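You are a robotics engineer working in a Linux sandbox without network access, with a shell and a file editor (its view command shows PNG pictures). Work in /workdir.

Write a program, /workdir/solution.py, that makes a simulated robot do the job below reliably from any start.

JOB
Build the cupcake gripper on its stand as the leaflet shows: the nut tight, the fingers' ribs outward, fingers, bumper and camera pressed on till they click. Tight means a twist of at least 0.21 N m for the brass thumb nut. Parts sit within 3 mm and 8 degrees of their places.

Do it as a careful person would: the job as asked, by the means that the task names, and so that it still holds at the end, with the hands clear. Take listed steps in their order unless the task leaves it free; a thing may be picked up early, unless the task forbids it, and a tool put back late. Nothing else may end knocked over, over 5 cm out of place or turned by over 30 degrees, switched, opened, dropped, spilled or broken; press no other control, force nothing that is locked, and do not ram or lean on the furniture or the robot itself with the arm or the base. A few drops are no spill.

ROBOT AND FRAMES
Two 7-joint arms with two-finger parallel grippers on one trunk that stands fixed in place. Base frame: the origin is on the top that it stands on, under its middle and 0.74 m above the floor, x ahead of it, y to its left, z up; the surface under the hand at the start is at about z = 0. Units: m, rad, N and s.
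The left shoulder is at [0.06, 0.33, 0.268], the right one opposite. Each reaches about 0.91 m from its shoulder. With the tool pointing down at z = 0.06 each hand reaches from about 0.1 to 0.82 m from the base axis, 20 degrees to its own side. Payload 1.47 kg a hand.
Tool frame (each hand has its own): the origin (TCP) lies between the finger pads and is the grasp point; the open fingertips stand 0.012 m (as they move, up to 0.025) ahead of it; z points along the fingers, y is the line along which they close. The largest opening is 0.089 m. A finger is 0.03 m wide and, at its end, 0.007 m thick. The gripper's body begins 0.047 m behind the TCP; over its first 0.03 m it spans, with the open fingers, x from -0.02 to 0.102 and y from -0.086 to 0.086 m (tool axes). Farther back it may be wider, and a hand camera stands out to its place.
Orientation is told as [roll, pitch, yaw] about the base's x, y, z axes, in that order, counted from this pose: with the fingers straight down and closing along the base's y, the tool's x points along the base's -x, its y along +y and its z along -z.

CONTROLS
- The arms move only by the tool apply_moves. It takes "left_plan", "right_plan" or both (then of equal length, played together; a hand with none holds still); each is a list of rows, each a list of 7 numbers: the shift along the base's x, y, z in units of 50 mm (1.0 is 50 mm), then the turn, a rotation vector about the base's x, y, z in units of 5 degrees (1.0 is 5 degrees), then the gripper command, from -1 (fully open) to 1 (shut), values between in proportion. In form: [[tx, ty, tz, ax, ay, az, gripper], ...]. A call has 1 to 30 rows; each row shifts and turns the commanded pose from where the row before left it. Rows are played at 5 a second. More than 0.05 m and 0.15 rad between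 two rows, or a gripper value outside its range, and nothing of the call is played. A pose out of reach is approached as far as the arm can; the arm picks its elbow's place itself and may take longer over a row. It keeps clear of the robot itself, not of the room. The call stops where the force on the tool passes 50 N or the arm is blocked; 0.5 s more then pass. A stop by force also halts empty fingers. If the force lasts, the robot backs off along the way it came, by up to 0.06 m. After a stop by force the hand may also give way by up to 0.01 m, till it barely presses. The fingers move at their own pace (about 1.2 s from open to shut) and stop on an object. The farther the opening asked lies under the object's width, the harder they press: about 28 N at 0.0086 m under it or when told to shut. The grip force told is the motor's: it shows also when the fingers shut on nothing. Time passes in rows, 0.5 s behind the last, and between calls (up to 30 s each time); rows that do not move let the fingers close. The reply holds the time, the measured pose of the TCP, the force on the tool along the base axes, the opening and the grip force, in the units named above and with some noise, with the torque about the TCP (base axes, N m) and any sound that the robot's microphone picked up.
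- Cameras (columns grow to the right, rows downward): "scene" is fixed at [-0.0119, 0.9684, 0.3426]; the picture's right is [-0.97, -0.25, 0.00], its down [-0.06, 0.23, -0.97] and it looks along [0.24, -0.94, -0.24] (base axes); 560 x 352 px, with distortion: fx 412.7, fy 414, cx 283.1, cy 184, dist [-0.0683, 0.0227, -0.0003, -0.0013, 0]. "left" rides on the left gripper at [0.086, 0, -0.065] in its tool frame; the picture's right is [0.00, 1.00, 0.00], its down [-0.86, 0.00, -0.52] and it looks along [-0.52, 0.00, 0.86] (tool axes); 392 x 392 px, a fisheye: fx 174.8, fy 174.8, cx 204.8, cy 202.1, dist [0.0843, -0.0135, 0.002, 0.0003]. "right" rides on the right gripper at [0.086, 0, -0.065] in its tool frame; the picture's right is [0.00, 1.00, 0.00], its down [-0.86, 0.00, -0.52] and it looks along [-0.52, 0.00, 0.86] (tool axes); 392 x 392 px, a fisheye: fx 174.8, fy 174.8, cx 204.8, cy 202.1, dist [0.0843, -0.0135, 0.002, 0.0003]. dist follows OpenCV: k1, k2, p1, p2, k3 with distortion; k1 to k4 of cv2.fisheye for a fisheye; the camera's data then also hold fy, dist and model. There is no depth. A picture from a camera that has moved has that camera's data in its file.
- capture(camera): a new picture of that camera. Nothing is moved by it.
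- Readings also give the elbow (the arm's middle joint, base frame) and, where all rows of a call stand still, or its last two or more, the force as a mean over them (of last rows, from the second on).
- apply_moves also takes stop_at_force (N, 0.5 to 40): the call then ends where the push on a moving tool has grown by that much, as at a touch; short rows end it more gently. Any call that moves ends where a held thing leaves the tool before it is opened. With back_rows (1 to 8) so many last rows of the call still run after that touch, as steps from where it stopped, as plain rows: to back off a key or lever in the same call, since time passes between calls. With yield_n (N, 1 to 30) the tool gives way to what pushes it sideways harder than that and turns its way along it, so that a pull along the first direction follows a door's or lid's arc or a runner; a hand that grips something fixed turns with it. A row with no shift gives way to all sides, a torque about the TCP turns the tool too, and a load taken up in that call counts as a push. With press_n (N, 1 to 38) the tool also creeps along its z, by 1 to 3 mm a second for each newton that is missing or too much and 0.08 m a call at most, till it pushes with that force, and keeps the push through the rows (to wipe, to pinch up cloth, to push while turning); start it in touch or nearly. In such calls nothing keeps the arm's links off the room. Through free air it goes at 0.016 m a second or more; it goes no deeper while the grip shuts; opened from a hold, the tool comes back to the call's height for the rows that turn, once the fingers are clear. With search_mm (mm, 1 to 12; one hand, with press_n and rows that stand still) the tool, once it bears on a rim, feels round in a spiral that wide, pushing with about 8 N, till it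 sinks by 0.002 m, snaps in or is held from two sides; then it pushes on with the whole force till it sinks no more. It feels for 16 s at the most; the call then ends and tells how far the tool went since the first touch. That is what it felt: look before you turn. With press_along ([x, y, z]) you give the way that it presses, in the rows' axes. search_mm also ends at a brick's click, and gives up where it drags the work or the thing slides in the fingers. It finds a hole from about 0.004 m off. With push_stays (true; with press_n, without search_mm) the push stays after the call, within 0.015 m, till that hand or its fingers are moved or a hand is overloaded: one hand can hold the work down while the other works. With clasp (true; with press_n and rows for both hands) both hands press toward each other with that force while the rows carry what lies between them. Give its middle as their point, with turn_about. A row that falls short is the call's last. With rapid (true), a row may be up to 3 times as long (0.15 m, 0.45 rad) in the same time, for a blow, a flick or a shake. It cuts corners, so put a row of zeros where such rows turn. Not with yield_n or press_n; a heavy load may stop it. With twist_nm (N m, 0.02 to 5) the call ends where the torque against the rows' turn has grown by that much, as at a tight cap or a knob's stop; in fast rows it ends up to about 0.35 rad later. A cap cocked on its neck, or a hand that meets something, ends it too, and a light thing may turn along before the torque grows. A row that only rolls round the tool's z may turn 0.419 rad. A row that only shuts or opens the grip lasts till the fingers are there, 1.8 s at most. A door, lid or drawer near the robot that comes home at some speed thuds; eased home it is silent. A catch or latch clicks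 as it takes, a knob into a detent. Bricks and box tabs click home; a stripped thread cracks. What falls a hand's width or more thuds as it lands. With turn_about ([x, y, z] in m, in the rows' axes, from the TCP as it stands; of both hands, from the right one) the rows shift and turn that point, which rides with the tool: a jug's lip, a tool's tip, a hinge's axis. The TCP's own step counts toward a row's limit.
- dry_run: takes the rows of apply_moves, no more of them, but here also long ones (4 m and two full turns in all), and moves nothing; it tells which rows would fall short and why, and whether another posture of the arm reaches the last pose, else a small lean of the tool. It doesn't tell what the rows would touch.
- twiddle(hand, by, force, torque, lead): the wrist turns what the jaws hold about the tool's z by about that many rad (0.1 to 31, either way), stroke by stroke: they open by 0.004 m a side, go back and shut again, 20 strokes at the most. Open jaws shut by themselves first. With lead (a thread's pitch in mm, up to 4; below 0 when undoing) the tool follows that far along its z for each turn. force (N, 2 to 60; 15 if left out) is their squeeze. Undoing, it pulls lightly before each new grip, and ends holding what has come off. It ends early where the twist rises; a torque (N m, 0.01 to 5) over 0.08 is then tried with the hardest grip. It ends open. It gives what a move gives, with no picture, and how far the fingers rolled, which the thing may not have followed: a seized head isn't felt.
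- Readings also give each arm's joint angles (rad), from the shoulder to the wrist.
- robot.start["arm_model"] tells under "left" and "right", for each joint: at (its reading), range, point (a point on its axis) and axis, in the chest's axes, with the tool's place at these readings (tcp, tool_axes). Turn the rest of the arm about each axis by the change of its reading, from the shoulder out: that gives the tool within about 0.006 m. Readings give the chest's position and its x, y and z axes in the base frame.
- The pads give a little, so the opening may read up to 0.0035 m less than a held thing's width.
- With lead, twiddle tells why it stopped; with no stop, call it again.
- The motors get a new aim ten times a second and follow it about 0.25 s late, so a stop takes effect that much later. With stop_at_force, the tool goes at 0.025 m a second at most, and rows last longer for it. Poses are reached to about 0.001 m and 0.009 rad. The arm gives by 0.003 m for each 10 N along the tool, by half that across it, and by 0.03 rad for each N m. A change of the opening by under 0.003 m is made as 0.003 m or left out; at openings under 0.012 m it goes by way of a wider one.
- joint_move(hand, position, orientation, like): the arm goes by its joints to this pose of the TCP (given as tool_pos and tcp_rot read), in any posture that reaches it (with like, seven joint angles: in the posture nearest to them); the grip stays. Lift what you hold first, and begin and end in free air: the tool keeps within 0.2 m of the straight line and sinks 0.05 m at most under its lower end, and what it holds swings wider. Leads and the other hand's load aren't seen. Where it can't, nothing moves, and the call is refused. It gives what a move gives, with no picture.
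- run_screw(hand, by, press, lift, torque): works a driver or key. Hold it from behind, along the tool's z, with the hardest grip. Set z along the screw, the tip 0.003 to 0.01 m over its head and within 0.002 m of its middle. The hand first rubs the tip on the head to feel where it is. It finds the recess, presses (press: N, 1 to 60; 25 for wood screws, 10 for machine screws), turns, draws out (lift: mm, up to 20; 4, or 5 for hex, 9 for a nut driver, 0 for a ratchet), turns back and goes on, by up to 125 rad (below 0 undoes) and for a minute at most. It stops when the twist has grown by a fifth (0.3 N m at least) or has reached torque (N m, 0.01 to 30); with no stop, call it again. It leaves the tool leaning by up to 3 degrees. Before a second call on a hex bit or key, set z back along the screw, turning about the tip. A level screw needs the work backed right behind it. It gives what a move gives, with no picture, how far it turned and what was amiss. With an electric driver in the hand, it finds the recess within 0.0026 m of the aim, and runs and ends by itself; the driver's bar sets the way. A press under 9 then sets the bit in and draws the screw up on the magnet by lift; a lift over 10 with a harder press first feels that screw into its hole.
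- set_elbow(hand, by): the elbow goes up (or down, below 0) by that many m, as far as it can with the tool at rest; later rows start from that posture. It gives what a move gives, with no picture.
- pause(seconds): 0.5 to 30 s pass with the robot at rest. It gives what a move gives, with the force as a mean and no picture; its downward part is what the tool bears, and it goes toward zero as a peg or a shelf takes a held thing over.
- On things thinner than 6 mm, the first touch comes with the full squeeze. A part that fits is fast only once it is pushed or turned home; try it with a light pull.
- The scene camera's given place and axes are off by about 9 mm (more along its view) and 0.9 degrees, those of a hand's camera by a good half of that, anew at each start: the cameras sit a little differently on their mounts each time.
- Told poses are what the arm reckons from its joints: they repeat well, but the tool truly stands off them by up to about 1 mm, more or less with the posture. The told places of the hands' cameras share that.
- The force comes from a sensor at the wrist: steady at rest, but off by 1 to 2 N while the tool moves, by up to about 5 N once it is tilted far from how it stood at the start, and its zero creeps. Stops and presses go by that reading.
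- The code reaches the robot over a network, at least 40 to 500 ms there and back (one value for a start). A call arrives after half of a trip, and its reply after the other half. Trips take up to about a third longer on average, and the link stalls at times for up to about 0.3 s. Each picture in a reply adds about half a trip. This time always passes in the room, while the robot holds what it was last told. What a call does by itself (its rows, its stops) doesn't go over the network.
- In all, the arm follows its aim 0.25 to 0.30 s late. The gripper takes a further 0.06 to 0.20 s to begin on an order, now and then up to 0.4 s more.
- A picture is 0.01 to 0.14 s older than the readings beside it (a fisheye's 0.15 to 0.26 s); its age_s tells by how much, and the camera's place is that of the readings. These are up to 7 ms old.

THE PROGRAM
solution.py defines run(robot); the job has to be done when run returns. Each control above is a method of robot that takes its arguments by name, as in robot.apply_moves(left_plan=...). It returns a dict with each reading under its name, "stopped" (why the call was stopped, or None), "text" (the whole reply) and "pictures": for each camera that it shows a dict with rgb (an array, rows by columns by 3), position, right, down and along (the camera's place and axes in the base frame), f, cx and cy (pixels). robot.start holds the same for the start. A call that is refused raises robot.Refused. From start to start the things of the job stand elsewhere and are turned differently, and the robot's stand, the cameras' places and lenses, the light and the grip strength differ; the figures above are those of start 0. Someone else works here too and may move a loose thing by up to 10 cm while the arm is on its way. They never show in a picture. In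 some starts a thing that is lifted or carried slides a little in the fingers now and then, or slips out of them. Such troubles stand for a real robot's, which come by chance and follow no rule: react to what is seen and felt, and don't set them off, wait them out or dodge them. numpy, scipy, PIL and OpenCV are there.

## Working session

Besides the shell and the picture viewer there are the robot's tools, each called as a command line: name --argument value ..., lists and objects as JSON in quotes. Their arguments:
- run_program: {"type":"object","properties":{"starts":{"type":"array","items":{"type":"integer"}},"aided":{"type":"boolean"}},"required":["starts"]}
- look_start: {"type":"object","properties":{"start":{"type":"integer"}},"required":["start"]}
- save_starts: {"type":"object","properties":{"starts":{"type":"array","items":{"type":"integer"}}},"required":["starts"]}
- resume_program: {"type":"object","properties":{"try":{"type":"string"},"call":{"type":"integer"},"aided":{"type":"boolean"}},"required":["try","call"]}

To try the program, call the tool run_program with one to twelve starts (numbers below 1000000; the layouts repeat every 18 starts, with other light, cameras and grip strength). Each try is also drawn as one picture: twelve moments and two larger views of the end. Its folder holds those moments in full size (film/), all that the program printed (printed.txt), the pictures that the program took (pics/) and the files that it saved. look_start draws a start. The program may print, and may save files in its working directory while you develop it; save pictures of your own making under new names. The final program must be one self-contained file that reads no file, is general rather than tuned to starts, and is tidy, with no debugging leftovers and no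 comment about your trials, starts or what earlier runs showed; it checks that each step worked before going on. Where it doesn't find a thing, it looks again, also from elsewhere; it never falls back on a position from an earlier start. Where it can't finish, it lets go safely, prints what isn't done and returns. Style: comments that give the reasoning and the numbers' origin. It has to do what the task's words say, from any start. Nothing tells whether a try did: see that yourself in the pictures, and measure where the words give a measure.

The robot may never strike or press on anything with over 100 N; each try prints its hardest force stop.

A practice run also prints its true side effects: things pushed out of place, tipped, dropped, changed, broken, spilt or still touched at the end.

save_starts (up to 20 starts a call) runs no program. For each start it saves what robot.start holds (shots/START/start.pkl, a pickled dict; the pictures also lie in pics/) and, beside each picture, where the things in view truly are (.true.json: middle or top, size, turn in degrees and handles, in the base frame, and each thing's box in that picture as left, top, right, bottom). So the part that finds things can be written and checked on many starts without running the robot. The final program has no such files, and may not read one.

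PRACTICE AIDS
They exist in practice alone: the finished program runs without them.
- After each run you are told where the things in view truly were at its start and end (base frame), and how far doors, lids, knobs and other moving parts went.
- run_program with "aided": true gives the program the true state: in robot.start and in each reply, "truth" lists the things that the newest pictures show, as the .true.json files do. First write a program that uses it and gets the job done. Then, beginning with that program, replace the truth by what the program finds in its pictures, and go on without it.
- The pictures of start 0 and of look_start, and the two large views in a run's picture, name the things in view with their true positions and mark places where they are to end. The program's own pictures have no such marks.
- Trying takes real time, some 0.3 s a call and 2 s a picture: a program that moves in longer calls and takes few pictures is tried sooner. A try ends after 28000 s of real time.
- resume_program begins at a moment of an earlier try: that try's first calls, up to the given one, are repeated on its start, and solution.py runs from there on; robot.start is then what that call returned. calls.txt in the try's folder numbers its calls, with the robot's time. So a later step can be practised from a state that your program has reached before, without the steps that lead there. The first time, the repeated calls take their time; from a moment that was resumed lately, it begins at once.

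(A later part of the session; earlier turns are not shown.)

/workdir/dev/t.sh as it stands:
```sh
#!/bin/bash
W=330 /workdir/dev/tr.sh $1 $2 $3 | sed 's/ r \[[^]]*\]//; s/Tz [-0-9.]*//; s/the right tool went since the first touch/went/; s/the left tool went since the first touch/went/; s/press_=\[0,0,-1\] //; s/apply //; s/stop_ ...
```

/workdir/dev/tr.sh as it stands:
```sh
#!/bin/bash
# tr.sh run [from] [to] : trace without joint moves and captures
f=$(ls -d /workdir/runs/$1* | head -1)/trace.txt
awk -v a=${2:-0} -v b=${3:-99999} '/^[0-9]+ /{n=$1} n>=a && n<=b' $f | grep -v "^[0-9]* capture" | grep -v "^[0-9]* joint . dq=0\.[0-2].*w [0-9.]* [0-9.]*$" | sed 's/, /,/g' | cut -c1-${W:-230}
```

run_program --starts '[79,84,85,86,87,88,89,90,91,92,93,94]' --aided true

```text
start 79: the program ran to its end; ended at 434 s after 225 calls; force stops 0; side effects: none; picture: runs/034_start79/film.png
truly, at the start (base frame, m): orange cross hub middle [0.731, -0.082, 0.008], turned 177.0 degrees; white finger mount middle [0.874, -0.057, 0.019], turned 133.0 degrees; white finger mount middle [0.664, 0.115, 0.019], turned -169.0 degrees; white finger mount middle [0.616, 0.053, 0.019], turned 16.0 degrees; white finger mount middle [0.588, 0.158, 0.019], turned -153.0 degrees; red clamp disc middle [0.419, 0.008, 0.005], turned 18.0 degrees; brass thumb nut middle [0.36, 0.133, 0.008], turned -32.0 degrees; green palm bumper middle [0.231, 0.116, 0.009], turned 93.0 degrees; black camera middle [0.54, 0.051, 0.012], turned -2.0 degrees; blue finger middle [0.569, -0.139, 0.011], turned -84.0 degrees; blue finger middle [0.493, 0.102, 0.011], turned -119.0 degrees; blue finger middle [0.271, -0.202, 0.011], turned 47.0 degrees; blue finger middle [0.469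, -0.123, 0.011], turned -174.0 degrees; cupcake gripper leaflet middle [0.623, -0.301, 0.133], turned 180.0 degrees
truly, at the end (base frame, m): orange cross hub middle [0.57, -0.04, 0.074], turned 180.0 degrees; white finger mount middle [0.934, -0.151, 0.013], turned 24.0 degrees; white finger mount middle [0.528, -0.04, 0.087], turned 180.0 degrees; white finger mount middle [0.612, -0.04, 0.087], turned 0.0 degrees; white finger mount middle [0.57, 0.001, 0.087], turned 91.0 degrees; red clamp disc middle [0.419, 0.008, 0.005], turned 18.0 degrees; brass thumb nut middle [0.36, 0.133, 0.008], turned -32.0 degrees; green palm bumper middle [0.231, 0.116, 0.009], turned 93.0 degrees; black camera middle [0.54, 0.051, 0.012], turned -2.0 degrees; blue finger middle [0.569, -0.139, 0.011], turned -84.0 degrees; blue finger middle [0.493, 0.102, 0.011], turned -119.0 degrees; blue finger middle [0.271, -0.202, 0.011], turned 47.0 degrees; blue finger middle [0.469, -0.123, 0.011], turned -174.0 degrees
[164] Trying again: the right arm stopped on its way: stopped (right hand): the held thing left the tool; the commanded pose is now the measured one.
[193] Trying again: the mount is not where it was.
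[210] Trying again: no untried grip is left for the mount.
[219] Not finished, since no mount was found that a hand can take. Left to do: fit 1 x mount, fit 1 x disc, fit 1 x nut, fit 1 x bumper, fit 4 x finger, fit 1 x camera, tighten the nut.
[225] calls 225 pics 40 cpu 89

start 84: the program ran to its end; ended at 1431 s after 636 calls; force stops 0; side effects: none; picture: runs/034_start84/film.png
truly, at the start (base frame, m): orange cross hub middle [0.495, 0.158, 0.008], turned 102.0 degrees; white finger mount middle [0.49, 0.488, 0.019], turned -155.0 degrees; white finger mount middle [0.374, 0.328, 0.019], turned -97.0 degrees; white finger mount middle [0.692, 0.241, 0.019], turned 170.0 degrees; white finger mount middle [0.282, 0.031, 0.019], turned -127.0 degrees; red clamp disc middle [0.297, 0.175, 0.005], turned 33.0 degrees; brass thumb nut middle [0.232, 0.246, 0.008], turned -56.0 degrees; green palm bumper middle [0.216, 0.107, 0.009], turned -168.0 degrees; black camera middle [0.2, -0.23, 0.012], turned 80.0 degrees; blue finger middle [0.33, -0.027, 0.011], turned -158.0 degrees; blue finger middle [0.022, 0.188, 0.011], turned 106.0 degrees; blue finger middle [0.016, -0.131, 0.011], turned -112.0 degrees; blue finger middle [0.209, -0.074, 0.011], turned 28.0 degrees; cupcake gripper leaflet middle [0.551, -0.098, 0.133], turned -135.0 degrees; parts board middle [0.463, 0.322, 0.008], turned -135.0 degrees
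truly, at the end (base frame, m): orange cross hub middle [0.361, 0.092, 0.074], turned 134.0 degrees; white finger mount middle [0.331, 0.063, 0.087], turned -136.0 degrees; white finger mount middle [0.333, 0.122, 0.087], turned 134.0 degrees; white finger mount middle [0.39, 0.062, 0.087], turned -46.0 degrees; red clamp disc middle [0.361, 0.092, 0.091], turned 2.0 degrees; green palm bumper middle [0.361, 0.092, 0.123], turned -169.0 degrees; black camera middle [0.281, 0.092, 0.062], turned -91.0 degrees; blue finger middle [0.39, 0.061, 0.136], turned -46.0 degrees; blue finger middle [0.392, 0.122, 0.136], turned 44.0 degrees; blue finger middle [0.331, 0.063, 0.136], turned -136.0 degrees; blue finger middle [0.332, 0.123, 0.136], turned 134.0 degrees
[128] Trying again: the mount is no longer held as it was.
[307] Trying again: the right arm stopped on its way: stopped (right hand): the held thing left the tool; the commanded pose is now the measured one.
[368] Trying again: the finger is not where it was.
[630] The gripper is built.
[635] calls 635 pics 91 cpu 93

start 85: the program ran to its end; ended at 1402 s after 560 calls; force stops 0; side effects: none; picture: runs/034_start85/film.png
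truly, at the start (base frame, m): orange cross hub middle [0.397, 0.107, 0.008], turned -42.0 degrees; white finger mount middle [0.334, 0.277, 0.019], turned 19.0 degrees; white finger mount middle [0.541, 0.256, 0.019], turned -89.0 degrees; white finger mount middle [0.177, 0.175, 0.019], turned -5.0 degrees; white finger mount middle [0.428, -0.031, 0.019], turned 65.0 degrees; red clamp disc middle [0.571, -0.363, 0.005], turned 99.0 degrees; brass thumb nut middle [0.296, -0.234, 0.008], turned -95.0 degrees; green palm bumper middle [0.411, -0.287, 0.009], turned -170.0 degrees; black camera middle [0.23, 0.002, 0.012], turned 175.0 degrees; blue finger middle [0.202, -0.109, 0.011], turned 61.0 degrees; blue finger middle [0.399, -0.183, 0.011], turned 19.0 degrees; blue finger middle [0.329, -0.151, 0.011], turned -147.0 degrees; blue finger middle [0.15, -0.232, 0.011], turned -135.0 degrees; cupcake gripper leaflet middle [0.609, -0.03, 0.133], turned -90.0 degrees; parts board middle [0.25, 0.205, 0.008], turned -90.0 degrees
truly, at the end (base frame, m): orange cross hub middle [0.34, -0.03, 0.074], turned -90.0 degrees; white finger mount middle [0.34, -0.071, 0.087], turned -90.0 degrees; white finger mount middle [0.298, -0.03, 0.087], turned 180.0 degrees; white finger mount middle [0.382, -0.03, 0.087], turned 0.0 degrees; white finger mount middle [0.341, 0.011, 0.087], turned 89.0 degrees; red clamp disc middle [0.34, -0.03, 0.091], turned 146.0 degrees; brass thumb nut middle [0.34, -0.03, 0.104], turned -115.0 degrees; green palm bumper middle [0.34, -0.03, 0.123], turned -156.0 degrees; black camera middle [0.284, -0.086, 0.062], turned -37.0 degrees; blue finger middle [0.383, -0.03, 0.136], turned -1.0 degrees; blue finger middle [0.297,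 -0.03, 0.136], turned -180.0 degrees; blue finger middle [0.34, -0.072, 0.136], turned -90.0 degrees; blue finger middle [0.341, 0.011, 0.136], turned 90.0 degrees
[476] Trying again: the left arm has no free way.
[556] The gripper is built.
[560] calls 560 pics 82 cpu 92

start 86: the program ran to its end; ended at 1079 s after 527 calls; force stops 0; side effects: none; picture: runs/034_start86/film.png
truly, at the start (base frame, m): orange cross hub middle [0.391, 0.194, 0.008], turned 143.0 degrees; white finger mount middle [0.094, 0.015, 0.019], turned 59.0 degrees; white finger mount middle [0.173, 0.157, 0.019], turned -53.0 degrees; white finger mount middle [0.156, -0.024, 0.019], turned 95.0 degrees; white finger mount middle [0.233, -0.088, 0.019], turned 134.0 degrees; red clamp disc middle [0.259, -0.255, 0.005], turned -26.0 degrees; brass thumb nut middle [0.379, -0.537, 0.008], turned 56.0 degrees; green palm bumper middle [0.443, -0.355, 0.009], turned -137.0 degrees; black camera middle [0.122, -0.098, 0.012], turned 88.0 degrees; blue finger middle [0.45, -0.201, 0.011], turned 0.0 degrees; blue finger middle [0.143, -0.223, 0.011], turned -27.0 degrees; blue finger middle [0.449, -0.106, 0.011], turned 156.0 degrees; blue finger middle [0.357, -0.301, 0.011], turned -124.0 degrees; cupcake gripper leaflet middle [0.605, -0.101, 0.133], turned -87.0 degrees; parts board middle [0.25, 0.105, 0.008], turned -90.0 degrees
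truly, at the end (base frame, m): orange cross hub middle [0.34, -0.13, 0.074], turned 90.0 degrees; white finger mount middle [0.382, -0.131, 0.087], turned -1.0 degrees; white finger mount middle [0.34, -0.171, 0.087], turned -89.0 degrees; white finger mount middle [0.298, -0.13, 0.087], turned 179.0 degrees; white finger mount middle [0.341, -0.088, 0.087], turned 90.0 degrees; red clamp disc middle [0.34, -0.13, 0.091], turned -14.0 degrees; brass thumb nut middle [0.34, -0.13, 0.104], turned 95.0 degrees; green palm bumper middle [0.34, -0.13, 0.123], turned -92.0 degrees; black camera middle [0.284, -0.186, 0.062], turned 17.0 degrees; blue finger middle [0.34, -0.172, 0.136], turned -90.0 degrees; blue finger middle [0.298, -0.13, 0.136], turned 179.0 degrees; blue finger middle [0.383, -0.131, 0.136], turned 0.0 degrees; blue finger middle [0.341, -0.087, 0.136], turned 90.0 degrees
[85] Trying again: the mount is not where it was.
[522] The gripper is built.
[527] calls 527 pics 79 cpu 71

start 87: the program ran to its end; ended at 1441 s after 594 calls; force stops 0; side effects: none; picture: runs/034_start87/film.png
truly, at the start (base frame, m): orange cross hub middle [0.288, 0.044, 0.008], turned 176.0 degrees; white finger mount middle [0.1, -0.198, 0.019], turned -172.0 degrees; white finger mount middle [0.138, 0.207, 0.019], turned 90.0 degrees; white finger mount middle [0.045, 0.141, 0.019], turned -59.0 degrees; white finger mount middle [0.019, -0.183, 0.019], turned -98.0 degrees; red clamp disc middle [0.71, -0.155, 0.005], turned -146.0 degrees; brass thumb nut middle [0.226, -0.184, 0.008], turned -118.0 degrees; green palm bumper middle [0.549, -0.393, 0.009], turned 172.0 degrees; black camera middle [0.581, -0.217, 0.012], turned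 129.0 degrees; blue finger middle [0.607, -0.508, 0.011], turned -86.0 degrees; blue finger middle [0.518, -0.231, 0.011], turned 41.0 degrees; blue finger middle [0.782, -0.242, 0.011], turned 21.0 degrees; blue finger middle [0.405, -0.537, 0.011], turned -167.0 degrees; cupcake gripper leaflet middle [0.571, 0.072, 0.133], turned -45.0 degrees; parts board middle [0.173, -0.032, 0.008], turned -45.0 degrees
truly, at the end (base frame, m): orange cross hub middle [0.403, -0.134, 0.074], turned 135.0 degrees; white finger mount middle [0.433, -0.163, 0.087], turned -45.0 degrees; white finger mount middle [0.375, -0.163, 0.087], turned -135.0 degrees; white finger mount middle [0.433, -0.105, 0.087], turned 45.0 degrees; white finger mount middle [0.374, -0.105, 0.087], turned 135.0 degrees; red clamp disc middle [0.403, -0.134, 0.091], turned -111.0 degrees; brass thumb nut middle [0.403, -0.134, 0.104], turned -125.0 degrees; green palm bumper middle [0.403, -0.134, 0.123], turned -160.0 degrees; black camera middle [0.403, -0.214, 0.062], turned -86.0 degrees; blue finger middle [0.374, -0.104, 0.136], turned 135.0 degrees; blue finger middle [0.434, -0.164, 0.136], turned -45.0 degrees; blue finger middle [0.434, -0.104, 0.136], turned 46.0 degrees; blue finger middle [0.374, -0.164, 0.136], turned -135.0 degrees; scrap tray middle [-0.332, 0.672, 0.015], turned -45.0 degrees
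[39] Trying again: the hub is not where it was.
[41] Trying again: the hub is not where it was.
[70] Trying again: the left arm stopped on its way: it fell short.
[74] Trying again: the left arm stopped on its way: it fell short.
[587] The gripper is built.
[592] calls 592 pics 82 cpu 102

start 88: the program ran to its end; ended at 1638 s after 771 calls; force stops 0; side effects: none; picture: runs/034_start88/film.png
truly, at the start (base frame, m): orange cross hub middle [0.447, 0.127, 0.008], turned -170.0 degrees; white finger mount middle [0.188, 0.138, 0.019], turned -18.0 degrees; white finger mount middle [0.138, 0.016, 0.019], turned 88.0 degrees; white finger mount middle [0.337, 0.22, 0.019], turned -100.0 degrees; white finger mount middle [0.186, -0.247, 0.019], turned -95.0 degrees; red clamp disc middle [0.245, -0.433, 0.005], turned 115.0 degrees; brass thumb nut middle [0.434, -0.335, 0.008], turned -132.0 degrees; green palm bumper middle [0.165, -0.341, 0.009], turned 14.0 degrees; black camera middle [0.302, -0.287, 0.012], turned -103.0 degrees; blue finger middle [0.367, -0.473, 0.011], turned 89.0 degrees; blue finger middle [0.441, -0.188, 0.011], turned -11.0 degrees; blue finger middle [0.156, -0.138, 0.011], turned -174.0 degrees; blue finger middle [0.356, -0.358, 0.011], turned 8.0 degrees; cupcake gripper leaflet middle [0.59, -0.182, 0.133], turned -90.0 degrees; parts board middle [0.25, 0.055, 0.008], turned -90.0 degrees
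truly, at the end (base frame, m): orange cross hub middle [0.34, -0.18, 0.074], turned -179.0 degrees; white finger mount middle [0.339, -0.138, 0.087], turned 91.0 degrees; white finger mount middle [0.381, -0.179, 0.087], turned 3.0 degrees; white finger mount middle [0.299, -0.181, 0.087], turned -180.0 degrees; white finger mount middle [0.341, -0.221, 0.087], turned -89.0 degrees; red clamp disc middle [0.34, -0.18, 0.091], turned -143.0 degrees; brass thumb nut middle [0.34, -0.18, 0.104], turned -131.0 degrees; green palm bumper middle [0.34, -0.18, 0.123], turned 28.0 degrees; black camera middle [0.284, -0.236, 0.062], turned -70.0 degrees; blue finger middle [0.341, -0.222, 0.136], turned -88.0 degrees; blue finger middle [0.382, -0.179, 0.136], turned 3.0 degrees; blue finger middle [0.298, -0.181, 0.136], turned -179.0 degrees; blue finger middle [0.339, -0.137, 0.136], turned 92.0 degrees
[273] Trying again: the arm fell short.
[469] Trying again: the finger is not where it was.
[479] Trying again: the right arm stopped on its way: stopped (right hand): the held thing left the tool; the commanded pose is now the measured one.
[546] Trying again: the finger is not where it was.
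[645] Trying again: the left arm stopped on its way: stopped (left hand): the held thing left the tool; the commanded pose is now the measured one.
[705] Trying again: the right arm stopped on its way: stopped (right hand): the held thing left the tool; the commanded pose is now the measured one.
[766] The gripper is built.
[771] calls 771 pics 106 cpu 164

start 89: the program ran to its end; ended at 369 s after 189 calls; force stops 0; side effects: none; picture: runs/034_start89/film.png
truly, at the start (base frame, m): orange cross hub middle [0.346, 0.283, 0.008], turned -117.0 degrees; white finger mount middle [0.075, 0.142, 0.019], turned -25.0 degrees; white finger mount middle [0.344, 0.423, 0.019], turned 31.0 degrees; white finger mount middle [0.138, 0.185, 0.019], turned 93.0 degrees; white finger mount middle [0.103, 0.433, 0.019], turned 29.0 degrees; red clamp disc middle [0.355, -0.122, 0.005], turned -151.0 degrees; brass thumb nut middle [0.229, 0.002, 0.008], turned -169.0 degrees; green palm bumper middle [0.2, -0.061, 0.009], turned 157.0 degrees; black camera middle [0.016, -0.122, 0.012], turned -158.0 degrees; blue finger middle [0.262, -0.212, 0.011], turned 63.0 degrees; blue finger middle [0.123, -0.054, 0.011], turned -56.0 degrees; blue finger middle [0.418, 0.032, 0.011], turned -1.0 degrees; blue finger middle [0.301, -0.021, 0.011], turned -18.0 degrees; cupcake gripper leaflet middle [0.559, 0.12, 0.133], turned -90.0 degrees; parts board middle [0.2, 0.355, 0.008], turned -90.0 degrees
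truly, at the end (base frame, m): orange cross hub middle [0.29, 0.121, 0.074], turned -90.0 degrees; white finger mount middle [0.29, 0.08, 0.087], turned -90.0 degrees; white finger mount middle [0.332, 0.12, 0.087], turned -1.0 degrees; white finger mount middle [0.037, 0.247, 0.019], turned 12.0 degrees; white finger mount middle [0.291, 0.163, 0.087], turned 90.0 degrees; red clamp disc middle [0.355, -0.122, 0.005], turned -151.0 degrees; brass thumb nut middle [0.229, 0.002, 0.008], turned -169.0 degrees; green palm bumper middle [0.2, -0.061, 0.009], turned 157.0 degrees; black camera middle [0.016, -0.122, 0.012], turned -158.0 degrees; blue finger middle [0.262, -0.212, 0.011], turned 63.0 degrees; blue finger middle [0.123, -0.054, 0.011], turned -56.0 degrees; blue finger middle [0.418, 0.032, 0.011], turned -1.0 degrees; blue finger middle [0.301, -0.021, 0.011], turned -18.0 degrees
[69] Trying again: the right arm stopped on its way: stopped (right hand): the held thing left the tool; the commanded pose is now the measured one.
[103] Trying again: the mount is not where it was.
[114] Trying again: the mount is not where it was.
[184] Trying again: no untried grip is left for the mount.
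[184] Not finished, since no mount was found that a hand can take. Left to do: fit 1 x mount, fit 1 x disc, fit 1 x nut, fit 1 x bumper, fit 4 x finger, fit 1 x camera, tighten the nut.
[189] calls 189 pics 34 cpu 55

start 90: the program ran to its end; ended at 1274 s after 656 calls; force stops 0; side effects: none; picture: runs/034_start90/film.png
truly, at the start (base frame, m): orange cross hub middle [0.393, 0.222, 0.008], turned 82.0 degrees; white finger mount middle [0.118, 0.465, 0.019], turned -123.0 degrees; white finger mount middle [0.351, 0.345, 0.019], turned 111.0 degrees; white finger mount middle [0.454, 0.088, 0.019], turned 90.0 degrees; white finger mount middle [0.196, 0.14, 0.019], turned 57.0 degrees; red clamp disc middle [0.116, -0.035, 0.005], turned -21.0 degrees; brass thumb nut middle [0.506, -0.17, 0.008], turned 98.0 degrees; green palm bumper middle [0.423, -0.167, 0.009], turned 175.0 degrees; black camera middle [0.429, -0.019, 0.012], turned -115.0 degrees; blue finger middle [0.129, 0.041, 0.011], turned -88.0 degrees; blue finger middle [0.351, -0.359, 0.011], turned 60.0 degrees; blue finger middle [0.33, -0.051, 0.011], turned -160.0 degrees; blue finger middle [0.216, -0.102, 0.011], turned 107.0 degrees; cupcake gripper leaflet middle [0.608, 0.083, 0.133], turned -90.0 degrees; parts board middle [0.25, 0.305, 0.008], turned -90.0 degrees
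truly, at the end (base frame, m): orange cross hub middle [0.34, 0.07, 0.074], turned 91.0 degrees; white finger mount middle [0.341, 0.029, 0.087], turned -90.0 degrees; white finger mount middle [0.382, 0.071, 0.087], turned 1.0 degrees; white finger mount middle [0.299, 0.07, 0.087], turned -179.0 degrees; white finger mount middle [0.341, 0.111, 0.087], turned 91.0 degrees; red clamp disc middle [0.34, 0.07, 0.091], turned 20.0 degrees; green palm bumper middle [0.34, 0.07, 0.123], turned -169.0 degrees; black camera middle [0.284, 0.014, 0.062], turned -9.0 degrees; blue finger middle [0.383, 0.071, 0.136], turned 0.0 degrees; blue finger middle [0.34, 0.112, 0.136], turned 91.0 degrees; blue finger middle [0.341, 0.028, 0.136], turned -90.0 degrees; blue finger middle [0.299, 0.069, 0.136], turned -180.0 degrees
[50] Trying again: the hub is not where it was.
[53] Trying again: the hub is not where it was.
[355] Trying again: the finger is not where it was.
[652] The gripper is built.
[656] calls 656 pics 92 cpu 82

start 91: the program ran to its end; ended at 1441 s after 584 calls; force stops 0; side effects: none; picture: runs/034_start91/film.png
truly, at the start (base frame, m): orange cross hub middle [0.39, 0.084, 0.008], turned 6.0 degrees; white finger mount middle [0.297, 0.208, 0.02], turned 164.0 degrees; white finger mount middle [0.111, 0.196, 0.019], turned -23.0 degrees; white finger mount middle [0.138, 0.065, 0.019], turned -90.0 degrees; white finger mount middle [0.341, -0.189, 0.019], turned 126.0 degrees; red clamp disc middle [0.183, -0.14, 0.005], turned 10.0 degrees; brass thumb nut middle [0.278, -0.353, 0.008], turned -50.0 degrees; green palm bumper middle [0.363, -0.363, 0.009], turned 161.0 degrees; black camera middle [0.479,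 -0.053, 0.012], turned 155.0 degrees; blue finger middle [0.221, -0.002, 0.011], turned 57.0 degrees; blue finger middle [0.331, -0.255, 0.011], turned 74.0 degrees; blue finger middle [0.209, -0.489, 0.011], turned -79.0 degrees; blue finger middle [0.429, -0.388, 0.011], turned 157.0 degrees; cupcake gripper leaflet middle [0.603, -0.077, 0.133], turned -91.0 degrees; parts board middle [0.25, 0.155, 0.008], turned -90.0 degrees
truly, at the end (base frame, m): orange cross hub middle [0.34, -0.08, 0.074], turned -1.0 degrees; white finger mount middle [0.381, -0.08, 0.087], turned -2.0 degrees; white finger mount middle [0.299, -0.079, 0.087], turned -180.0 degrees; white finger mount middle [0.339, -0.121, 0.087], turned -91.0 degrees; white finger mount middle [0.34, -0.038, 0.087], turned 90.0 degrees; red clamp disc middle [0.34, -0.079, 0.091], turned 22.0 degrees; green palm bumper middle [0.34, -0.08, 0.123], turned -161.0 degrees; black camera middle [0.284, -0.136, 0.062], turned 86.0 degrees; blue finger middle [0.339, -0.121, 0.136], turned -91.0 degrees; blue finger middle [0.382, -0.08, 0.136], turned -1.0 degrees; blue finger middle [0.34, -0.037, 0.136], turned 89.0 degrees; blue finger middle [0.298, -0.079, 0.136], turned 179.0 degrees
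[143] Trying again: the mount is not where it was.
[579] The gripper is built.
[584] calls 584 pics 82 cpu 69

start 92: the program ran to its end; ended at 1371 s after 565 calls; force stops 0; side effects: none; picture: runs/034_start92/film.png
truly, at the start (base frame, m): orange cross hub middle [0.431, 0.274, 0.008], turned 175.0 degrees; white finger mount middle [0.167, 0.207, 0.019], turned 114.0 degrees; white finger mount middle [0.143, 0.018, 0.019], turned 32.0 degrees; white finger mount middle [0.361, -0.123, 0.019], turned -173.0 degrees; white finger mount middle [0.396, 0.146, 0.019], turned 39.0 degrees; red clamp disc middle [0.273, -0.138, 0.005], turned 85.0 degrees; brass thumb nut middle [0.418, -0.353, 0.008], turned 144.0 degrees; green palm bumper middle [0.371, -0.174, 0.009], turned -104.0 degrees; black camera middle [0.396, -0.47, 0.012], turned -48.0 degrees; blue finger middle [0.186, -0.277, 0.011], turned 52.0 degrees; blue finger middle [0.365, -0.257, 0.011], turned -151.0 degrees; blue finger middle [0.458, -0.02, 0.011], turned -20.0 degrees; blue finger middle [0.125, -0.159, 0.011], turned 117.0 degrees; cupcake gripper leaflet middle [0.607, -0.035, 0.133], turned -91.0 degrees; parts board middle [0.25, 0.205, 0.008], turned -90.0 degrees
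truly, at the end (base frame, m): orange cross hub middle [0.34, -0.03, 0.074], turned -180.0 degrees; white finger mount middle [0.298, -0.031, 0.087], turned 179.0 degrees; white finger mount middle [0.34, 0.011, 0.087], turned 89.0 degrees; white finger mount middle [0.34, -0.072, 0.087], turned -90.0 degrees; white finger mount middle [0.381, -0.03, 0.087], turned 0.0 degrees; red clamp disc middle [0.34, -0.03, 0.091], turned 129.0 degrees; green palm bumper middle [0.34, -0.03, 0.123], turned -89.0 degrees; black camera middle [0.284, -0.086, 0.062], turned 46.0 degrees; blue finger middle [0.34, 0.011, 0.136], turned 92.0 degrees; blue finger middle [0.297, -0.031, 0.136], turned 180.0 degrees; blue finger middle [0.34, -0.073, 0.136], turned -90.0 degrees; blue finger middle [0.382, -0.03, 0.136], turned 0.0 degrees
[561] The gripper is built.
[565] calls 565 pics 79 cpu 62

start 93: the program ran to its end; ended at 1147 s after 510 calls; force stops 0; side effects: none; picture: runs/034_start93/film.png
truly, at the start (base frame, m): orange cross hub middle [0.407, 0.241, 0.008], turned 105.0 degrees; white finger mount middle [0.266, 0.167, 0.019], turned 22.0 degrees; white finger mount middle [0.41, 0.389, 0.019], turned -117.0 degrees; white finger mount middle [0.104, 0.133, 0.019], turned -178.0 degrees; white finger mount middle [0.18, 0.076, 0.019], turned -159.0 degrees; red clamp disc middle [0.248, -0.075, 0.005], turned 20.0 degrees; brass thumb nut middle [0.424, -0.03, 0.008], turned 177.0 degrees; green palm bumper middle [0.123, -0.016, 0.009], turned 80.0 degrees; black camera middle [0.224, 0.014, 0.012], turned -171.0 degrees; blue finger middle [0.212, -0.158, 0.011], turned 64.0 degrees; blue finger middle [0.436, -0.142, 0.011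], turned -111.0 degrees; blue finger middle [0.458, 0.069, 0.011], turned -42.0 degrees; blue finger middle [0.34, -0.078, 0.011], turned -179.0 degrees; cupcake gripper leaflet middle [0.609, 0.07, 0.133], turned -90.0 degrees; parts board middle [0.25, 0.305, 0.008], turned -90.0 degrees
truly, at the end (base frame, m): orange cross hub middle [0.34, 0.07, 0.074], turned 91.0 degrees; white finger mount middle [0.382, 0.07, 0.087], turned 1.0 degrees; white finger mount middle [0.341, 0.028, 0.087], turned -89.0 degrees; white finger mount middle [0.339, 0.111, 0.087], turned 91.0 degrees; white finger mount middle [0.298, 0.069, 0.087], turned -179.0 degrees; red clamp disc middle [0.34, 0.07, 0.091], turned 36.0 degrees; brass thumb nut middle [0.34, 0.07, 0.104], turned 152.0 degrees; green palm bumper middle [0.34, 0.07, 0.123], turned 95.0 degrees; black camera middle [0.284, 0.014, 0.062], turned 135.0 degrees; blue finger middle [0.339, 0.112, 0.136], turned 91.0 degrees; blue finger middle [0.383, 0.07, 0.136], turned 1.0 degrees; blue finger middle [0.341, 0.027, 0.136], turned -89.0 degrees; blue finger middle [0.297, 0.069, 0.136], turned -179.0 degrees
[505] The gripper is built.
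[509] calls 509 pics 79 cpu 68

start 94: the program ran to its end; ended at 1149 s after 568 calls; force stops 0; side effects: none; picture: runs/034_start94/film.png
truly, at the start (base frame, m): orange cross hub middle [0.401, 0.194, 0.008], turned -44.0 degrees; white finger mount middle [0.172, 0.146, 0.019], turned -104.0 degrees; white finger mount middle [0.125, -0.099, 0.019], turned -177.0 degrees; white finger mount middle [0.25, -0.139, 0.019], turned 116.0 degrees; white finger mount middle [0.439, -0.051, 0.019], turned 137.0 degrees; red clamp disc middle [0.23, -0.235, 0.005], turned 85.0 degrees; brass thumb nut middle [0.299, -0.232, 0.008], turned 50.0 degrees; green palm bumper middle [0.513, -0.436, 0.009], turned -125.0 degrees; black camera middle [0.377, -0.362, 0.012], turned 138.0 degrees; blue finger middle [0.21, -0.379, 0.011], turned 107.0 degrees; blue finger middle [0.474, -0.326, 0.011], turned 35.0 degrees; blue finger middle [0.212, -0.475, 0.011], turned -153.0 degrees; blue finger middle [0.416, -0.474, 0.011], turned -86.0 degrees; cupcake gripper leaflet middle [0.609, -0.049, 0.133], turned -92.0 degrees; parts board middle [0.25, 0.155, 0.008], turned -90.0 degrees
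truly, at the end (base frame, m): orange cross hub middle [0.34, -0.08, 0.074], turned -89.0 degrees; white finger mount middle [0.382, -0.079, 0.087], turned 1.0 degrees; white finger mount middle [0.341, -0.122, 0.087], turned -90.0 degrees; white finger mount middle [0.299, -0.081, 0.087], turned 180.0 degrees; white finger mount middle [0.34, -0.039, 0.087], turned 91.0 degrees; red clamp disc middle [0.34, -0.08, 0.091], turned 100.0 degrees; green palm bumper middle [0.34, -0.08, 0.123], turned -79.0 degrees; black camera middle [0.284, -0.136, 0.062], turned 72.0 degrees; blue finger middle [0.383, -0.079, 0.136], turned 1.0 degrees; blue finger middle [0.342, -0.123, 0.136], turned -89.0 degrees; blue finger middle [0.34, -0.038, 0.136], turned 91.0 degrees; blue finger middle [0.298, -0.081, 0.136], turned -178.0 degrees
[210] Trying again: the jaws shut to 0.0 mm on the disc.
[519] Trying again: the camera is not where it was.
[562] The gripper is built.
[567] calls 567 pics 84 cpu 74
```

```bash
cd /workdir && dev/t.sh 034_start89 50 190 | grep -v "^    ~" | cut -c1-200
```

```text
53 r s5 n=4 d=[0.1,0.0,-31.0] p [290.2,120.4,150.8] F [-0.1,1.0,-0.9]  w 77.7 26.7
    HELD hub@[290.1,120.0,137.8] y90 r0 d0.00 tilt0  truth[-0.1,1.0,0.2] yaw-90.0 tilt0
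55 r s4 n=28 d=[-0.3,0.1,-65.3] p [289.9,120.4,86.9] F [0.1,0.6,0.6]  w 77.7 26.5
56 r n=3 p [290.0,120.7,85.8] F [0.2,0.7,0.2]  w 88.7 0.0
57 r n=8 d=[0.0,0.0,96.0] p [290.0,121.0,182.7] F [0.1,0.2,0.4]  w 88.7 0.0
INSPECT True hub@[289.8,120.1,73.5] y90 r0 d0.16 [0.92 0.95]  truth[0.2,0.9,0.5] yaw-90.0 tilt0 hub hub@[289.8,120.1,73.5] y90 r0 d0.16  truth[0.2,0.9,0.5] yaw-90.0 tilt0
STATE 58 mount
CHOSE mount@[138.6,184.0,19.0] y92 r0 d0.25 right pinch0 lean0 open44 cost1.8/0.5 final=True goal[244.8,120.4,68.0] cpu14
62 r n=3 p [138.7,187.5,100.8] F [0.2,0.7,0.2]  w 44.1 0.0
64 r s5 n=5 d=[-0.4,-0.2,-47.9] p [138.3,187.0,52.9] F [-0.3,0.7,0.2]  w 44.1 0.1
65 r s5 n=5 d=[0.0,0.3,-12.0] p [138.5,187.5,41.0] F [0.3,0.5,-0.2]  w 44.1 0.1
66 r n=3 p [138.8,187.7,41.0] F [0.0,0.7,-0.1]  w 24.1 28.0
67 r n=5 d=[-0.5,-0.4,59.9] p [138.1,186.9,101.1] F [-0.1,1.0,-0.4]  w 24.1 28.1
PRINT Trying again: the right arm stopped on its way: stopped: the held thing left the tool; the commanded pose is now the measured one.
70 r s5 n=5 d=[0.0,0.0,60.0] p [179.2,167.6,232.8] F [-0.2,0.7,0.1]  w 0.0 20.9
71 r n=3 p [179.2,167.7,232.6] F [-0.1,0.8,-0.2]  w 60.3 0.0
    + new mount@[42.6,250.3,19.0] y-160 r0 d0.34  truth[-5.6,-3.3,-0.0] yaw12.0 tilt33
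STATE 73 mount
CHOSE mount@[73.9,142.6,19.0] y-25 r0 d0.17 right pinch0 lean0 open44 cost0.2/0.5 final=True goal[289.6,75.1,68.0] cpu16
76 r n=3 p [76.6,141.7,101.3] F [0.3,0.7,0.3]  w 43.5 0.1
78 r s5 n=5 d=[0.2,-0.2,-48.4] p [77.4,141.9,52.5] F [-0.3,0.7,0.3]  w 43.5 0.1
79 r s5 n=2 d=[-0.6,-0.4,0.4] p [76.1,141.6,53.4] F [0.1,0.5,0.3]  w 43.5 0.0
80 r s5 n=2 d=[0.7,-0.1,-0.5] p [77.2,141.8,52.0] F [0.1,0.5,0.0]  w 43.5 0.1
81 r s5 n=5 d=[-0.4,-0.3,-11.1] p [77.1,141.1,41.3] F [-0.2,0.4,0.4]  w 43.5 0.1
82 r s5 n=2 d=[-0.3,0.4,-0.4] p [75.9,141.3,40.3] F [-0.1,0.4,0.1]  w 43.5 0.2
83 r s5 n=2 d=[0.9,0.2,0.6] p [77.1,141.2,41.1] F [-0.2,0.6,0.1]  w 43.5 0.1
84 r n=3 p [77.4,141.3,41.1] F [0.2,0.4,0.4]  w 24.1 27.5
85 r n=5 d=[-0.6,0.2,59.8] p [76.7,142.4,102.0] F [0.2,0.6,-0.1]  w 24.1 27.8
88 r s5 n=4 d=[-0.2,-0.3,-31.8] p [289.5,75.3,130.1] F [0.3,0.6,-0.4]  w 24.1 28.1
    HELD mount@[289.4,78.0,108.0] y-90 r0 d0.00 tilt0  truth[0.6,-0.0,0.0] yaw-90.0 tilt0
90 r s4 n=10 d=[0.2,-0.1,-22.0] p [290.0,75.8,109.6] F [-0.2,0.9,2.0]  w 24.1 27.7
91 r n=3 p [289.6,75.0,108.4] F [0.0,0.6,-0.5]  w 40.0 0.1
92 r n=5 d=[0.0,0.0,60.0] p [289.3,74.9,168.8] F [0.2,0.2,0.4]  w 40.0 0.1
INSPECT True mount@[289.6,77.9,87.0] y-90 r0 d0.17 [0.96 0.87]  truth[0.4,0.1,-0.0] yaw-90.0 tilt0 hub hub@[289.8,120.1,73.5] y90 r0 d0.16  truth[0.2,-0.1,0.5] yaw-90.0 t
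STATE 93 mount
CHOSE mount@[344.8,422.9,19.0] y25 r0 d0.19 left pinch0 lean0 open44 cost1.2/0.6 final=True goal[334.8,119.9,68.0] cpu22
102 l n=3 p [347.0,423.5,101.2] F [0.1,0.1,0.4]  w 43.5 0.1
PRINT Trying again: the mount is not where it was.
STATE 103 mount
CHOSE mount@[349.3,356.0,11.8] y114 r1 d0.17 right pinch2 lean35 open70 cost1.5/2.3 final=False goal[342.4,301.4,0.0] cpu25
113 r n=3 p [311.3,338.6,79.8] F [0.1,0.4,0.2]  w 70.8 0.1
PRINT Trying again: the mount is not where it was.
STATE 114 mount
CHOSE mount@[355.7,359.7,19.0] y32 r0 d0.17 left pinch0 lean0 open44 cost1.3/0.6 final=True goal[334.8,119.9,68.0] cpu30
125 l s5 n=5 d=[0.6,-0.1,-48.1] p [358.6,361.6,53.1] F [0.0,-0.3,0.4]  w 43.5 0.1
126 l s5 n=6 d=[0.2,-0.2,-12.2] p [358.9,361.4,41.0] F [-0.2,-0.2,0.7]  w 43.5 0.1
127 l n=3 p [358.9,361.4,41.1] F [-0.2,-0.2,0.7]  w 24.1 27.7
128 l n=5 d=[-0.1,0.0,59.8] p [358.8,361.3,101.1] F [0.0,-0.5,0.0]  w 24.1 28.0
131 l s5 n=4 d=[-0.1,-0.1,-32.0] p [334.9,120.2,129.7] F [-0.4,0.0,0.1]  w 24.1 27.8
132 l s5 n=2 d=[-0.1,-0.7,0.3] p [334.6,119.1,130.3] F [-0.4,0.1,-0.1]  w 24.1 27.6
    HELD mount@[332.0,119.5,108.3] y-0 r0 d0.00 tilt0  truth[0.0,-0.5,-0.3] yaw0.0 tilt0
134 l s4 n=10 d=[0.2,0.4,-22.3] p [334.9,119.2,108.9] F [-0.8,0.1,2.9]  w 24.1 27.9
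135 l n=3 p [334.7,119.0,108.0] F [-0.1,-0.2,0.1]  w 40.0 0.2
136 l n=5 d=[0.0,0.0,60.0] p [334.9,119.8,167.6] F [-0.4,-0.5,0.0]  w 40.0 0.1
INSPECT True mount@[332.1,120.0,87.0] y-0 r0 d0.17 [0.92 1.  ]  truth[-0.1,-1.0,-0.0] yaw0.0 tilt0 hub hub@[289.8,120.1,73.5] y90 r0 d0.16  truth[0.2,-0.1,0.5] yaw-90.0 t
STATE 137 mount
141 l n=3 p [185.3,481.2,129.9] F [0.3,-0.1,0.0]  w 60.0 0.0
CHOSE mount@[102.5,431.7,19.0] y30 r0 d0.20 left pinch0 lean35 open44 cost1.3/0.3 final=False goal[342.4,301.4,0.0] cpu40
145 l n=3 p [140.6,452.7,82.6] F [0.0,-0.1,0.2]  w 44.1 0.0
147 l s5 n=5 d=[-24.4,-13.5,-39.2] p [115.7,439.2,43.7] F [0.5,0.0,0.1]  w 44.1 0.1
148 l s5 n=6 d=[-5.5,-3.4,-10.1] p [110.2,435.9,33.6] F [0.3,-0.2,0.2]  w 44.1 0.0
149 l n=3 p [110.2,436.0,33.6] F [0.3,-0.4,0.2]  w 24.1 27.7
150 l n=5 d=[0.0,-0.2,60.0] p [109.9,435.7,94.0] F [-0.2,0.1,-0.1]  w 24.1 27.8
    HELD mount@[340.0,300.3,94.1] y30 r0 d0.00 tilt0  truth[2.0,-0.3,-0.1] yaw30.0 tilt0
154 l s5 n=6 d=[0.0,-0.3,-67.1] p [347.5,304.1,42.0] F [0.2,-0.3,0.1]  w 24.1 28.1
155 l s3 n=9 d=[0.3,0.0,-11.4] p [347.8,304.3,33.6] F [-0.1,-0.2,1.0]  w 24.1 27.9 stopped in row 8: FORCE
156 l n=3 p [347.8,304.3,33.5] F [-0.1,-0.1,0.1]  w 40.0 0.0
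157 l n=6 d=[37.3,21.5,61.4] p [385.7,325.8,94.8] F [-0.2,-0.2,0.2]  w 40.0 0.1
STATE 158 mount
CHOSE mount@[339.5,299.8,19.0] y29 r0 d0.18 right pinch0 lean0 open44 cost0.1/0.4 final=True goal[289.9,165.1,68.0] cpu43
167 r n=3 p [341.8,301.2,101.2] F [0.4,0.6,-0.1]  w 44.1 0.1
169 r s5 n=5 d=[1.2,1.3,-48.3] p [343.6,302.2,52.8] F [0.5,0.4,-0.4]  w 44.1 0.1
170 r s5 n=2 d=[-0.6,0.3,0.1] p [343.1,303.1,52.7] F [0.8,0.4,0.2]  w 44.1 0.1
171 r s5 n=2 d=[-0.1,-0.6,0.2] p [342.3,302.0,52.6] F [0.2,0.4,0.1]  w 44.1 0.0
172 r s5 n=5 d=[0.7,0.5,-11.7] p [343.4,302.9,41.5] F [0.1,0.4,0.7]  w 44.1 0.1
173 r s5 n=2 d=[-0.4,-0.4,-0.6] p [343.3,302.8,41.4] F [0.1,0.6,0.2]  w 44.1 0.1
174 r s5 n=2 d=[-0.3,-0.3,-0.5] p [342.1,302.5,39.8] F [0.4,0.5,-0.1]  w 44.1 0.1
175 r n=3 p [342.2,302.5,39.8] F [0.5,0.4,0.1]  w 24.1 28.1
176 r n=6 d=[0.8,-0.0,61.1] p [343.1,302.1,101.0] F [0.4,0.6,0.1]  w 24.1 27.9
179 r s5 n=4 d=[0.0,-0.6,-33.1] p [290.0,164.8,128.7] F [0.5,0.7,-0.1]  w 24.1 27.5
    HELD mount@[289.9,162.5,107.9] y90 r0 d0.00 tilt0  truth[0.1,0.5,0.1] yaw90.0 tilt0
181 r s4 n=10 d=[0.0,0.0,-21.9] p [290.4,164.4,108.0] F [0.2,-0.5,0.1]  w 24.1 27.8 stopped in row 10: FORCE
182 r n=3 p [290.3,164.4,107.9] F [0.1,0.5,-0.4]  w 40.0 0.0
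183 r n=5 d=[0.0,0.0,60.0] p [290.5,164.1,167.7] F [0.4,0.7,0.0]  w 40.0 0.0
INSPECT True mount@[290.1,162.4,87.0] y90 r0 d0.17 [0.92 1.  ]  truth[0.9,0.6,-0.0] yaw90.0 tilt0 hub hub@[289.8,120.1,73.5] y90 r0 d0.16  truth[0.2,0.9,0.5] yaw-90.0 til
STATE 184 mount
PRINT Trying again: no untried grip is left for the mount.
STATE 184 mount
PRINT Not finished,since no mount was found that a hand can take. Left to do: fit 1 x mount,fit 1 x disc,fit 1 x nut,fit 1 x bumper,fit 4 x finger,fit 1 x camera,tighten 
PRINT calls 189 pics 34 cpu 55
```

```bash
cd /workdir && dev/t.sh 034_start79 145 225 | grep -v "^    ~" | cut -c1-200
```

```text
156 r n=3 p [836.8,-96.1,75.6] F [-0.3,-0.3,0.0]  w 70.8 0.1
158 r s5 n=5 d=[24.6,23.8,-33.4] p [860.8,-71.0,43.4] F [0.1,-0.4,-0.3]  w 70.8 0.0
159 r s5 n=2 d=[0.6,-1.3,-1.2] p [861.9,-72.8,41.4] F [0.5,-0.5,0.2]  w 70.8 0.1
160 r s5 n=2 d=[-0.5,0.5,0.8] p [861.5,-72.1,42.0] F [-0.3,-0.4,0.0]  w 70.8 0.0
161 r s5 n=5 d=[6.1,5.6,-8.3] p [867.2,-66.1,33.6] F [0.0,-0.3,-0.1]  w 70.8 0.1
162 r n=3 p [867.3,-66.1,33.6] F [-0.2,-0.4,-0.1]  w 50.8 27.5
163 r n=6 d=[0.3,-0.4,60.1] p [867.9,-67.4,93.7] F [0.0,-0.3,-0.4]  w 50.8 27.6
PRINT Trying again: the right arm stopped on its way: stopped: the held thing left the tool; the commanded pose is now the measured one.
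165 r s5 n=5 d=[0.0,0.0,60.0] p [833.9,-82.3,141.6] F [0.1,-0.5,0.1]  w 0.0 23.1
166 r n=3 p [833.9,-82.4,141.3] F [-0.2,-0.4,0.0]  w 60.1 0.1
    + new mount@[928.4,-151.1,19.0] y31 r0 d0.33  truth[5.6,0.1,-6.0] yaw24.0 tilt62
STATE 170 mount
186 l n=3 p [700.4,467.7,151.9] F [0.4,0.5,0.1]  w 60.1 0.2
    - lost nut@[730.8,469.7,8.0] y0 r0 d0.38
    + new mount@[834.6,483.5,19.0] y30 r0 d0.21  truth[-264.6,-482.5,68.0] yaw91.0 tilt0
CHOSE mount@[803.1,490.9,19.0] y111 r0 d0.21 left pinch2 lean65 open70 cost3.2/1.2 final=False goal[602.7,200.0,0.0] cpu53
192 l n=3 p [743.6,468.0,59.2] F [0.1,0.5,0.2]  w 70.8 0.0
    - lost mount@[803.1,490.9,19.0] y111 r0 d0.27
    - lost nut@[825.6,500.1,8.0] y0 r0 d0.21
    - lost mount@[834.6,483.5,19.0] y30 r0 d0.21
PRINT Trying again: the mount is not where it was.
STATE 193 mount
PRINT Trying again: no untried grip is left for the mount.
STATE 210 mount
PRINT Not finished,since no mount was found that a hand can take. Left to do: fit 1 x mount,fit 1 x disc,fit 1 x nut,fit 1 x bumper,fit 4 x finger,fit 1 x camera,tighten 
PRINT calls 225 pics 40 cpu 89
```

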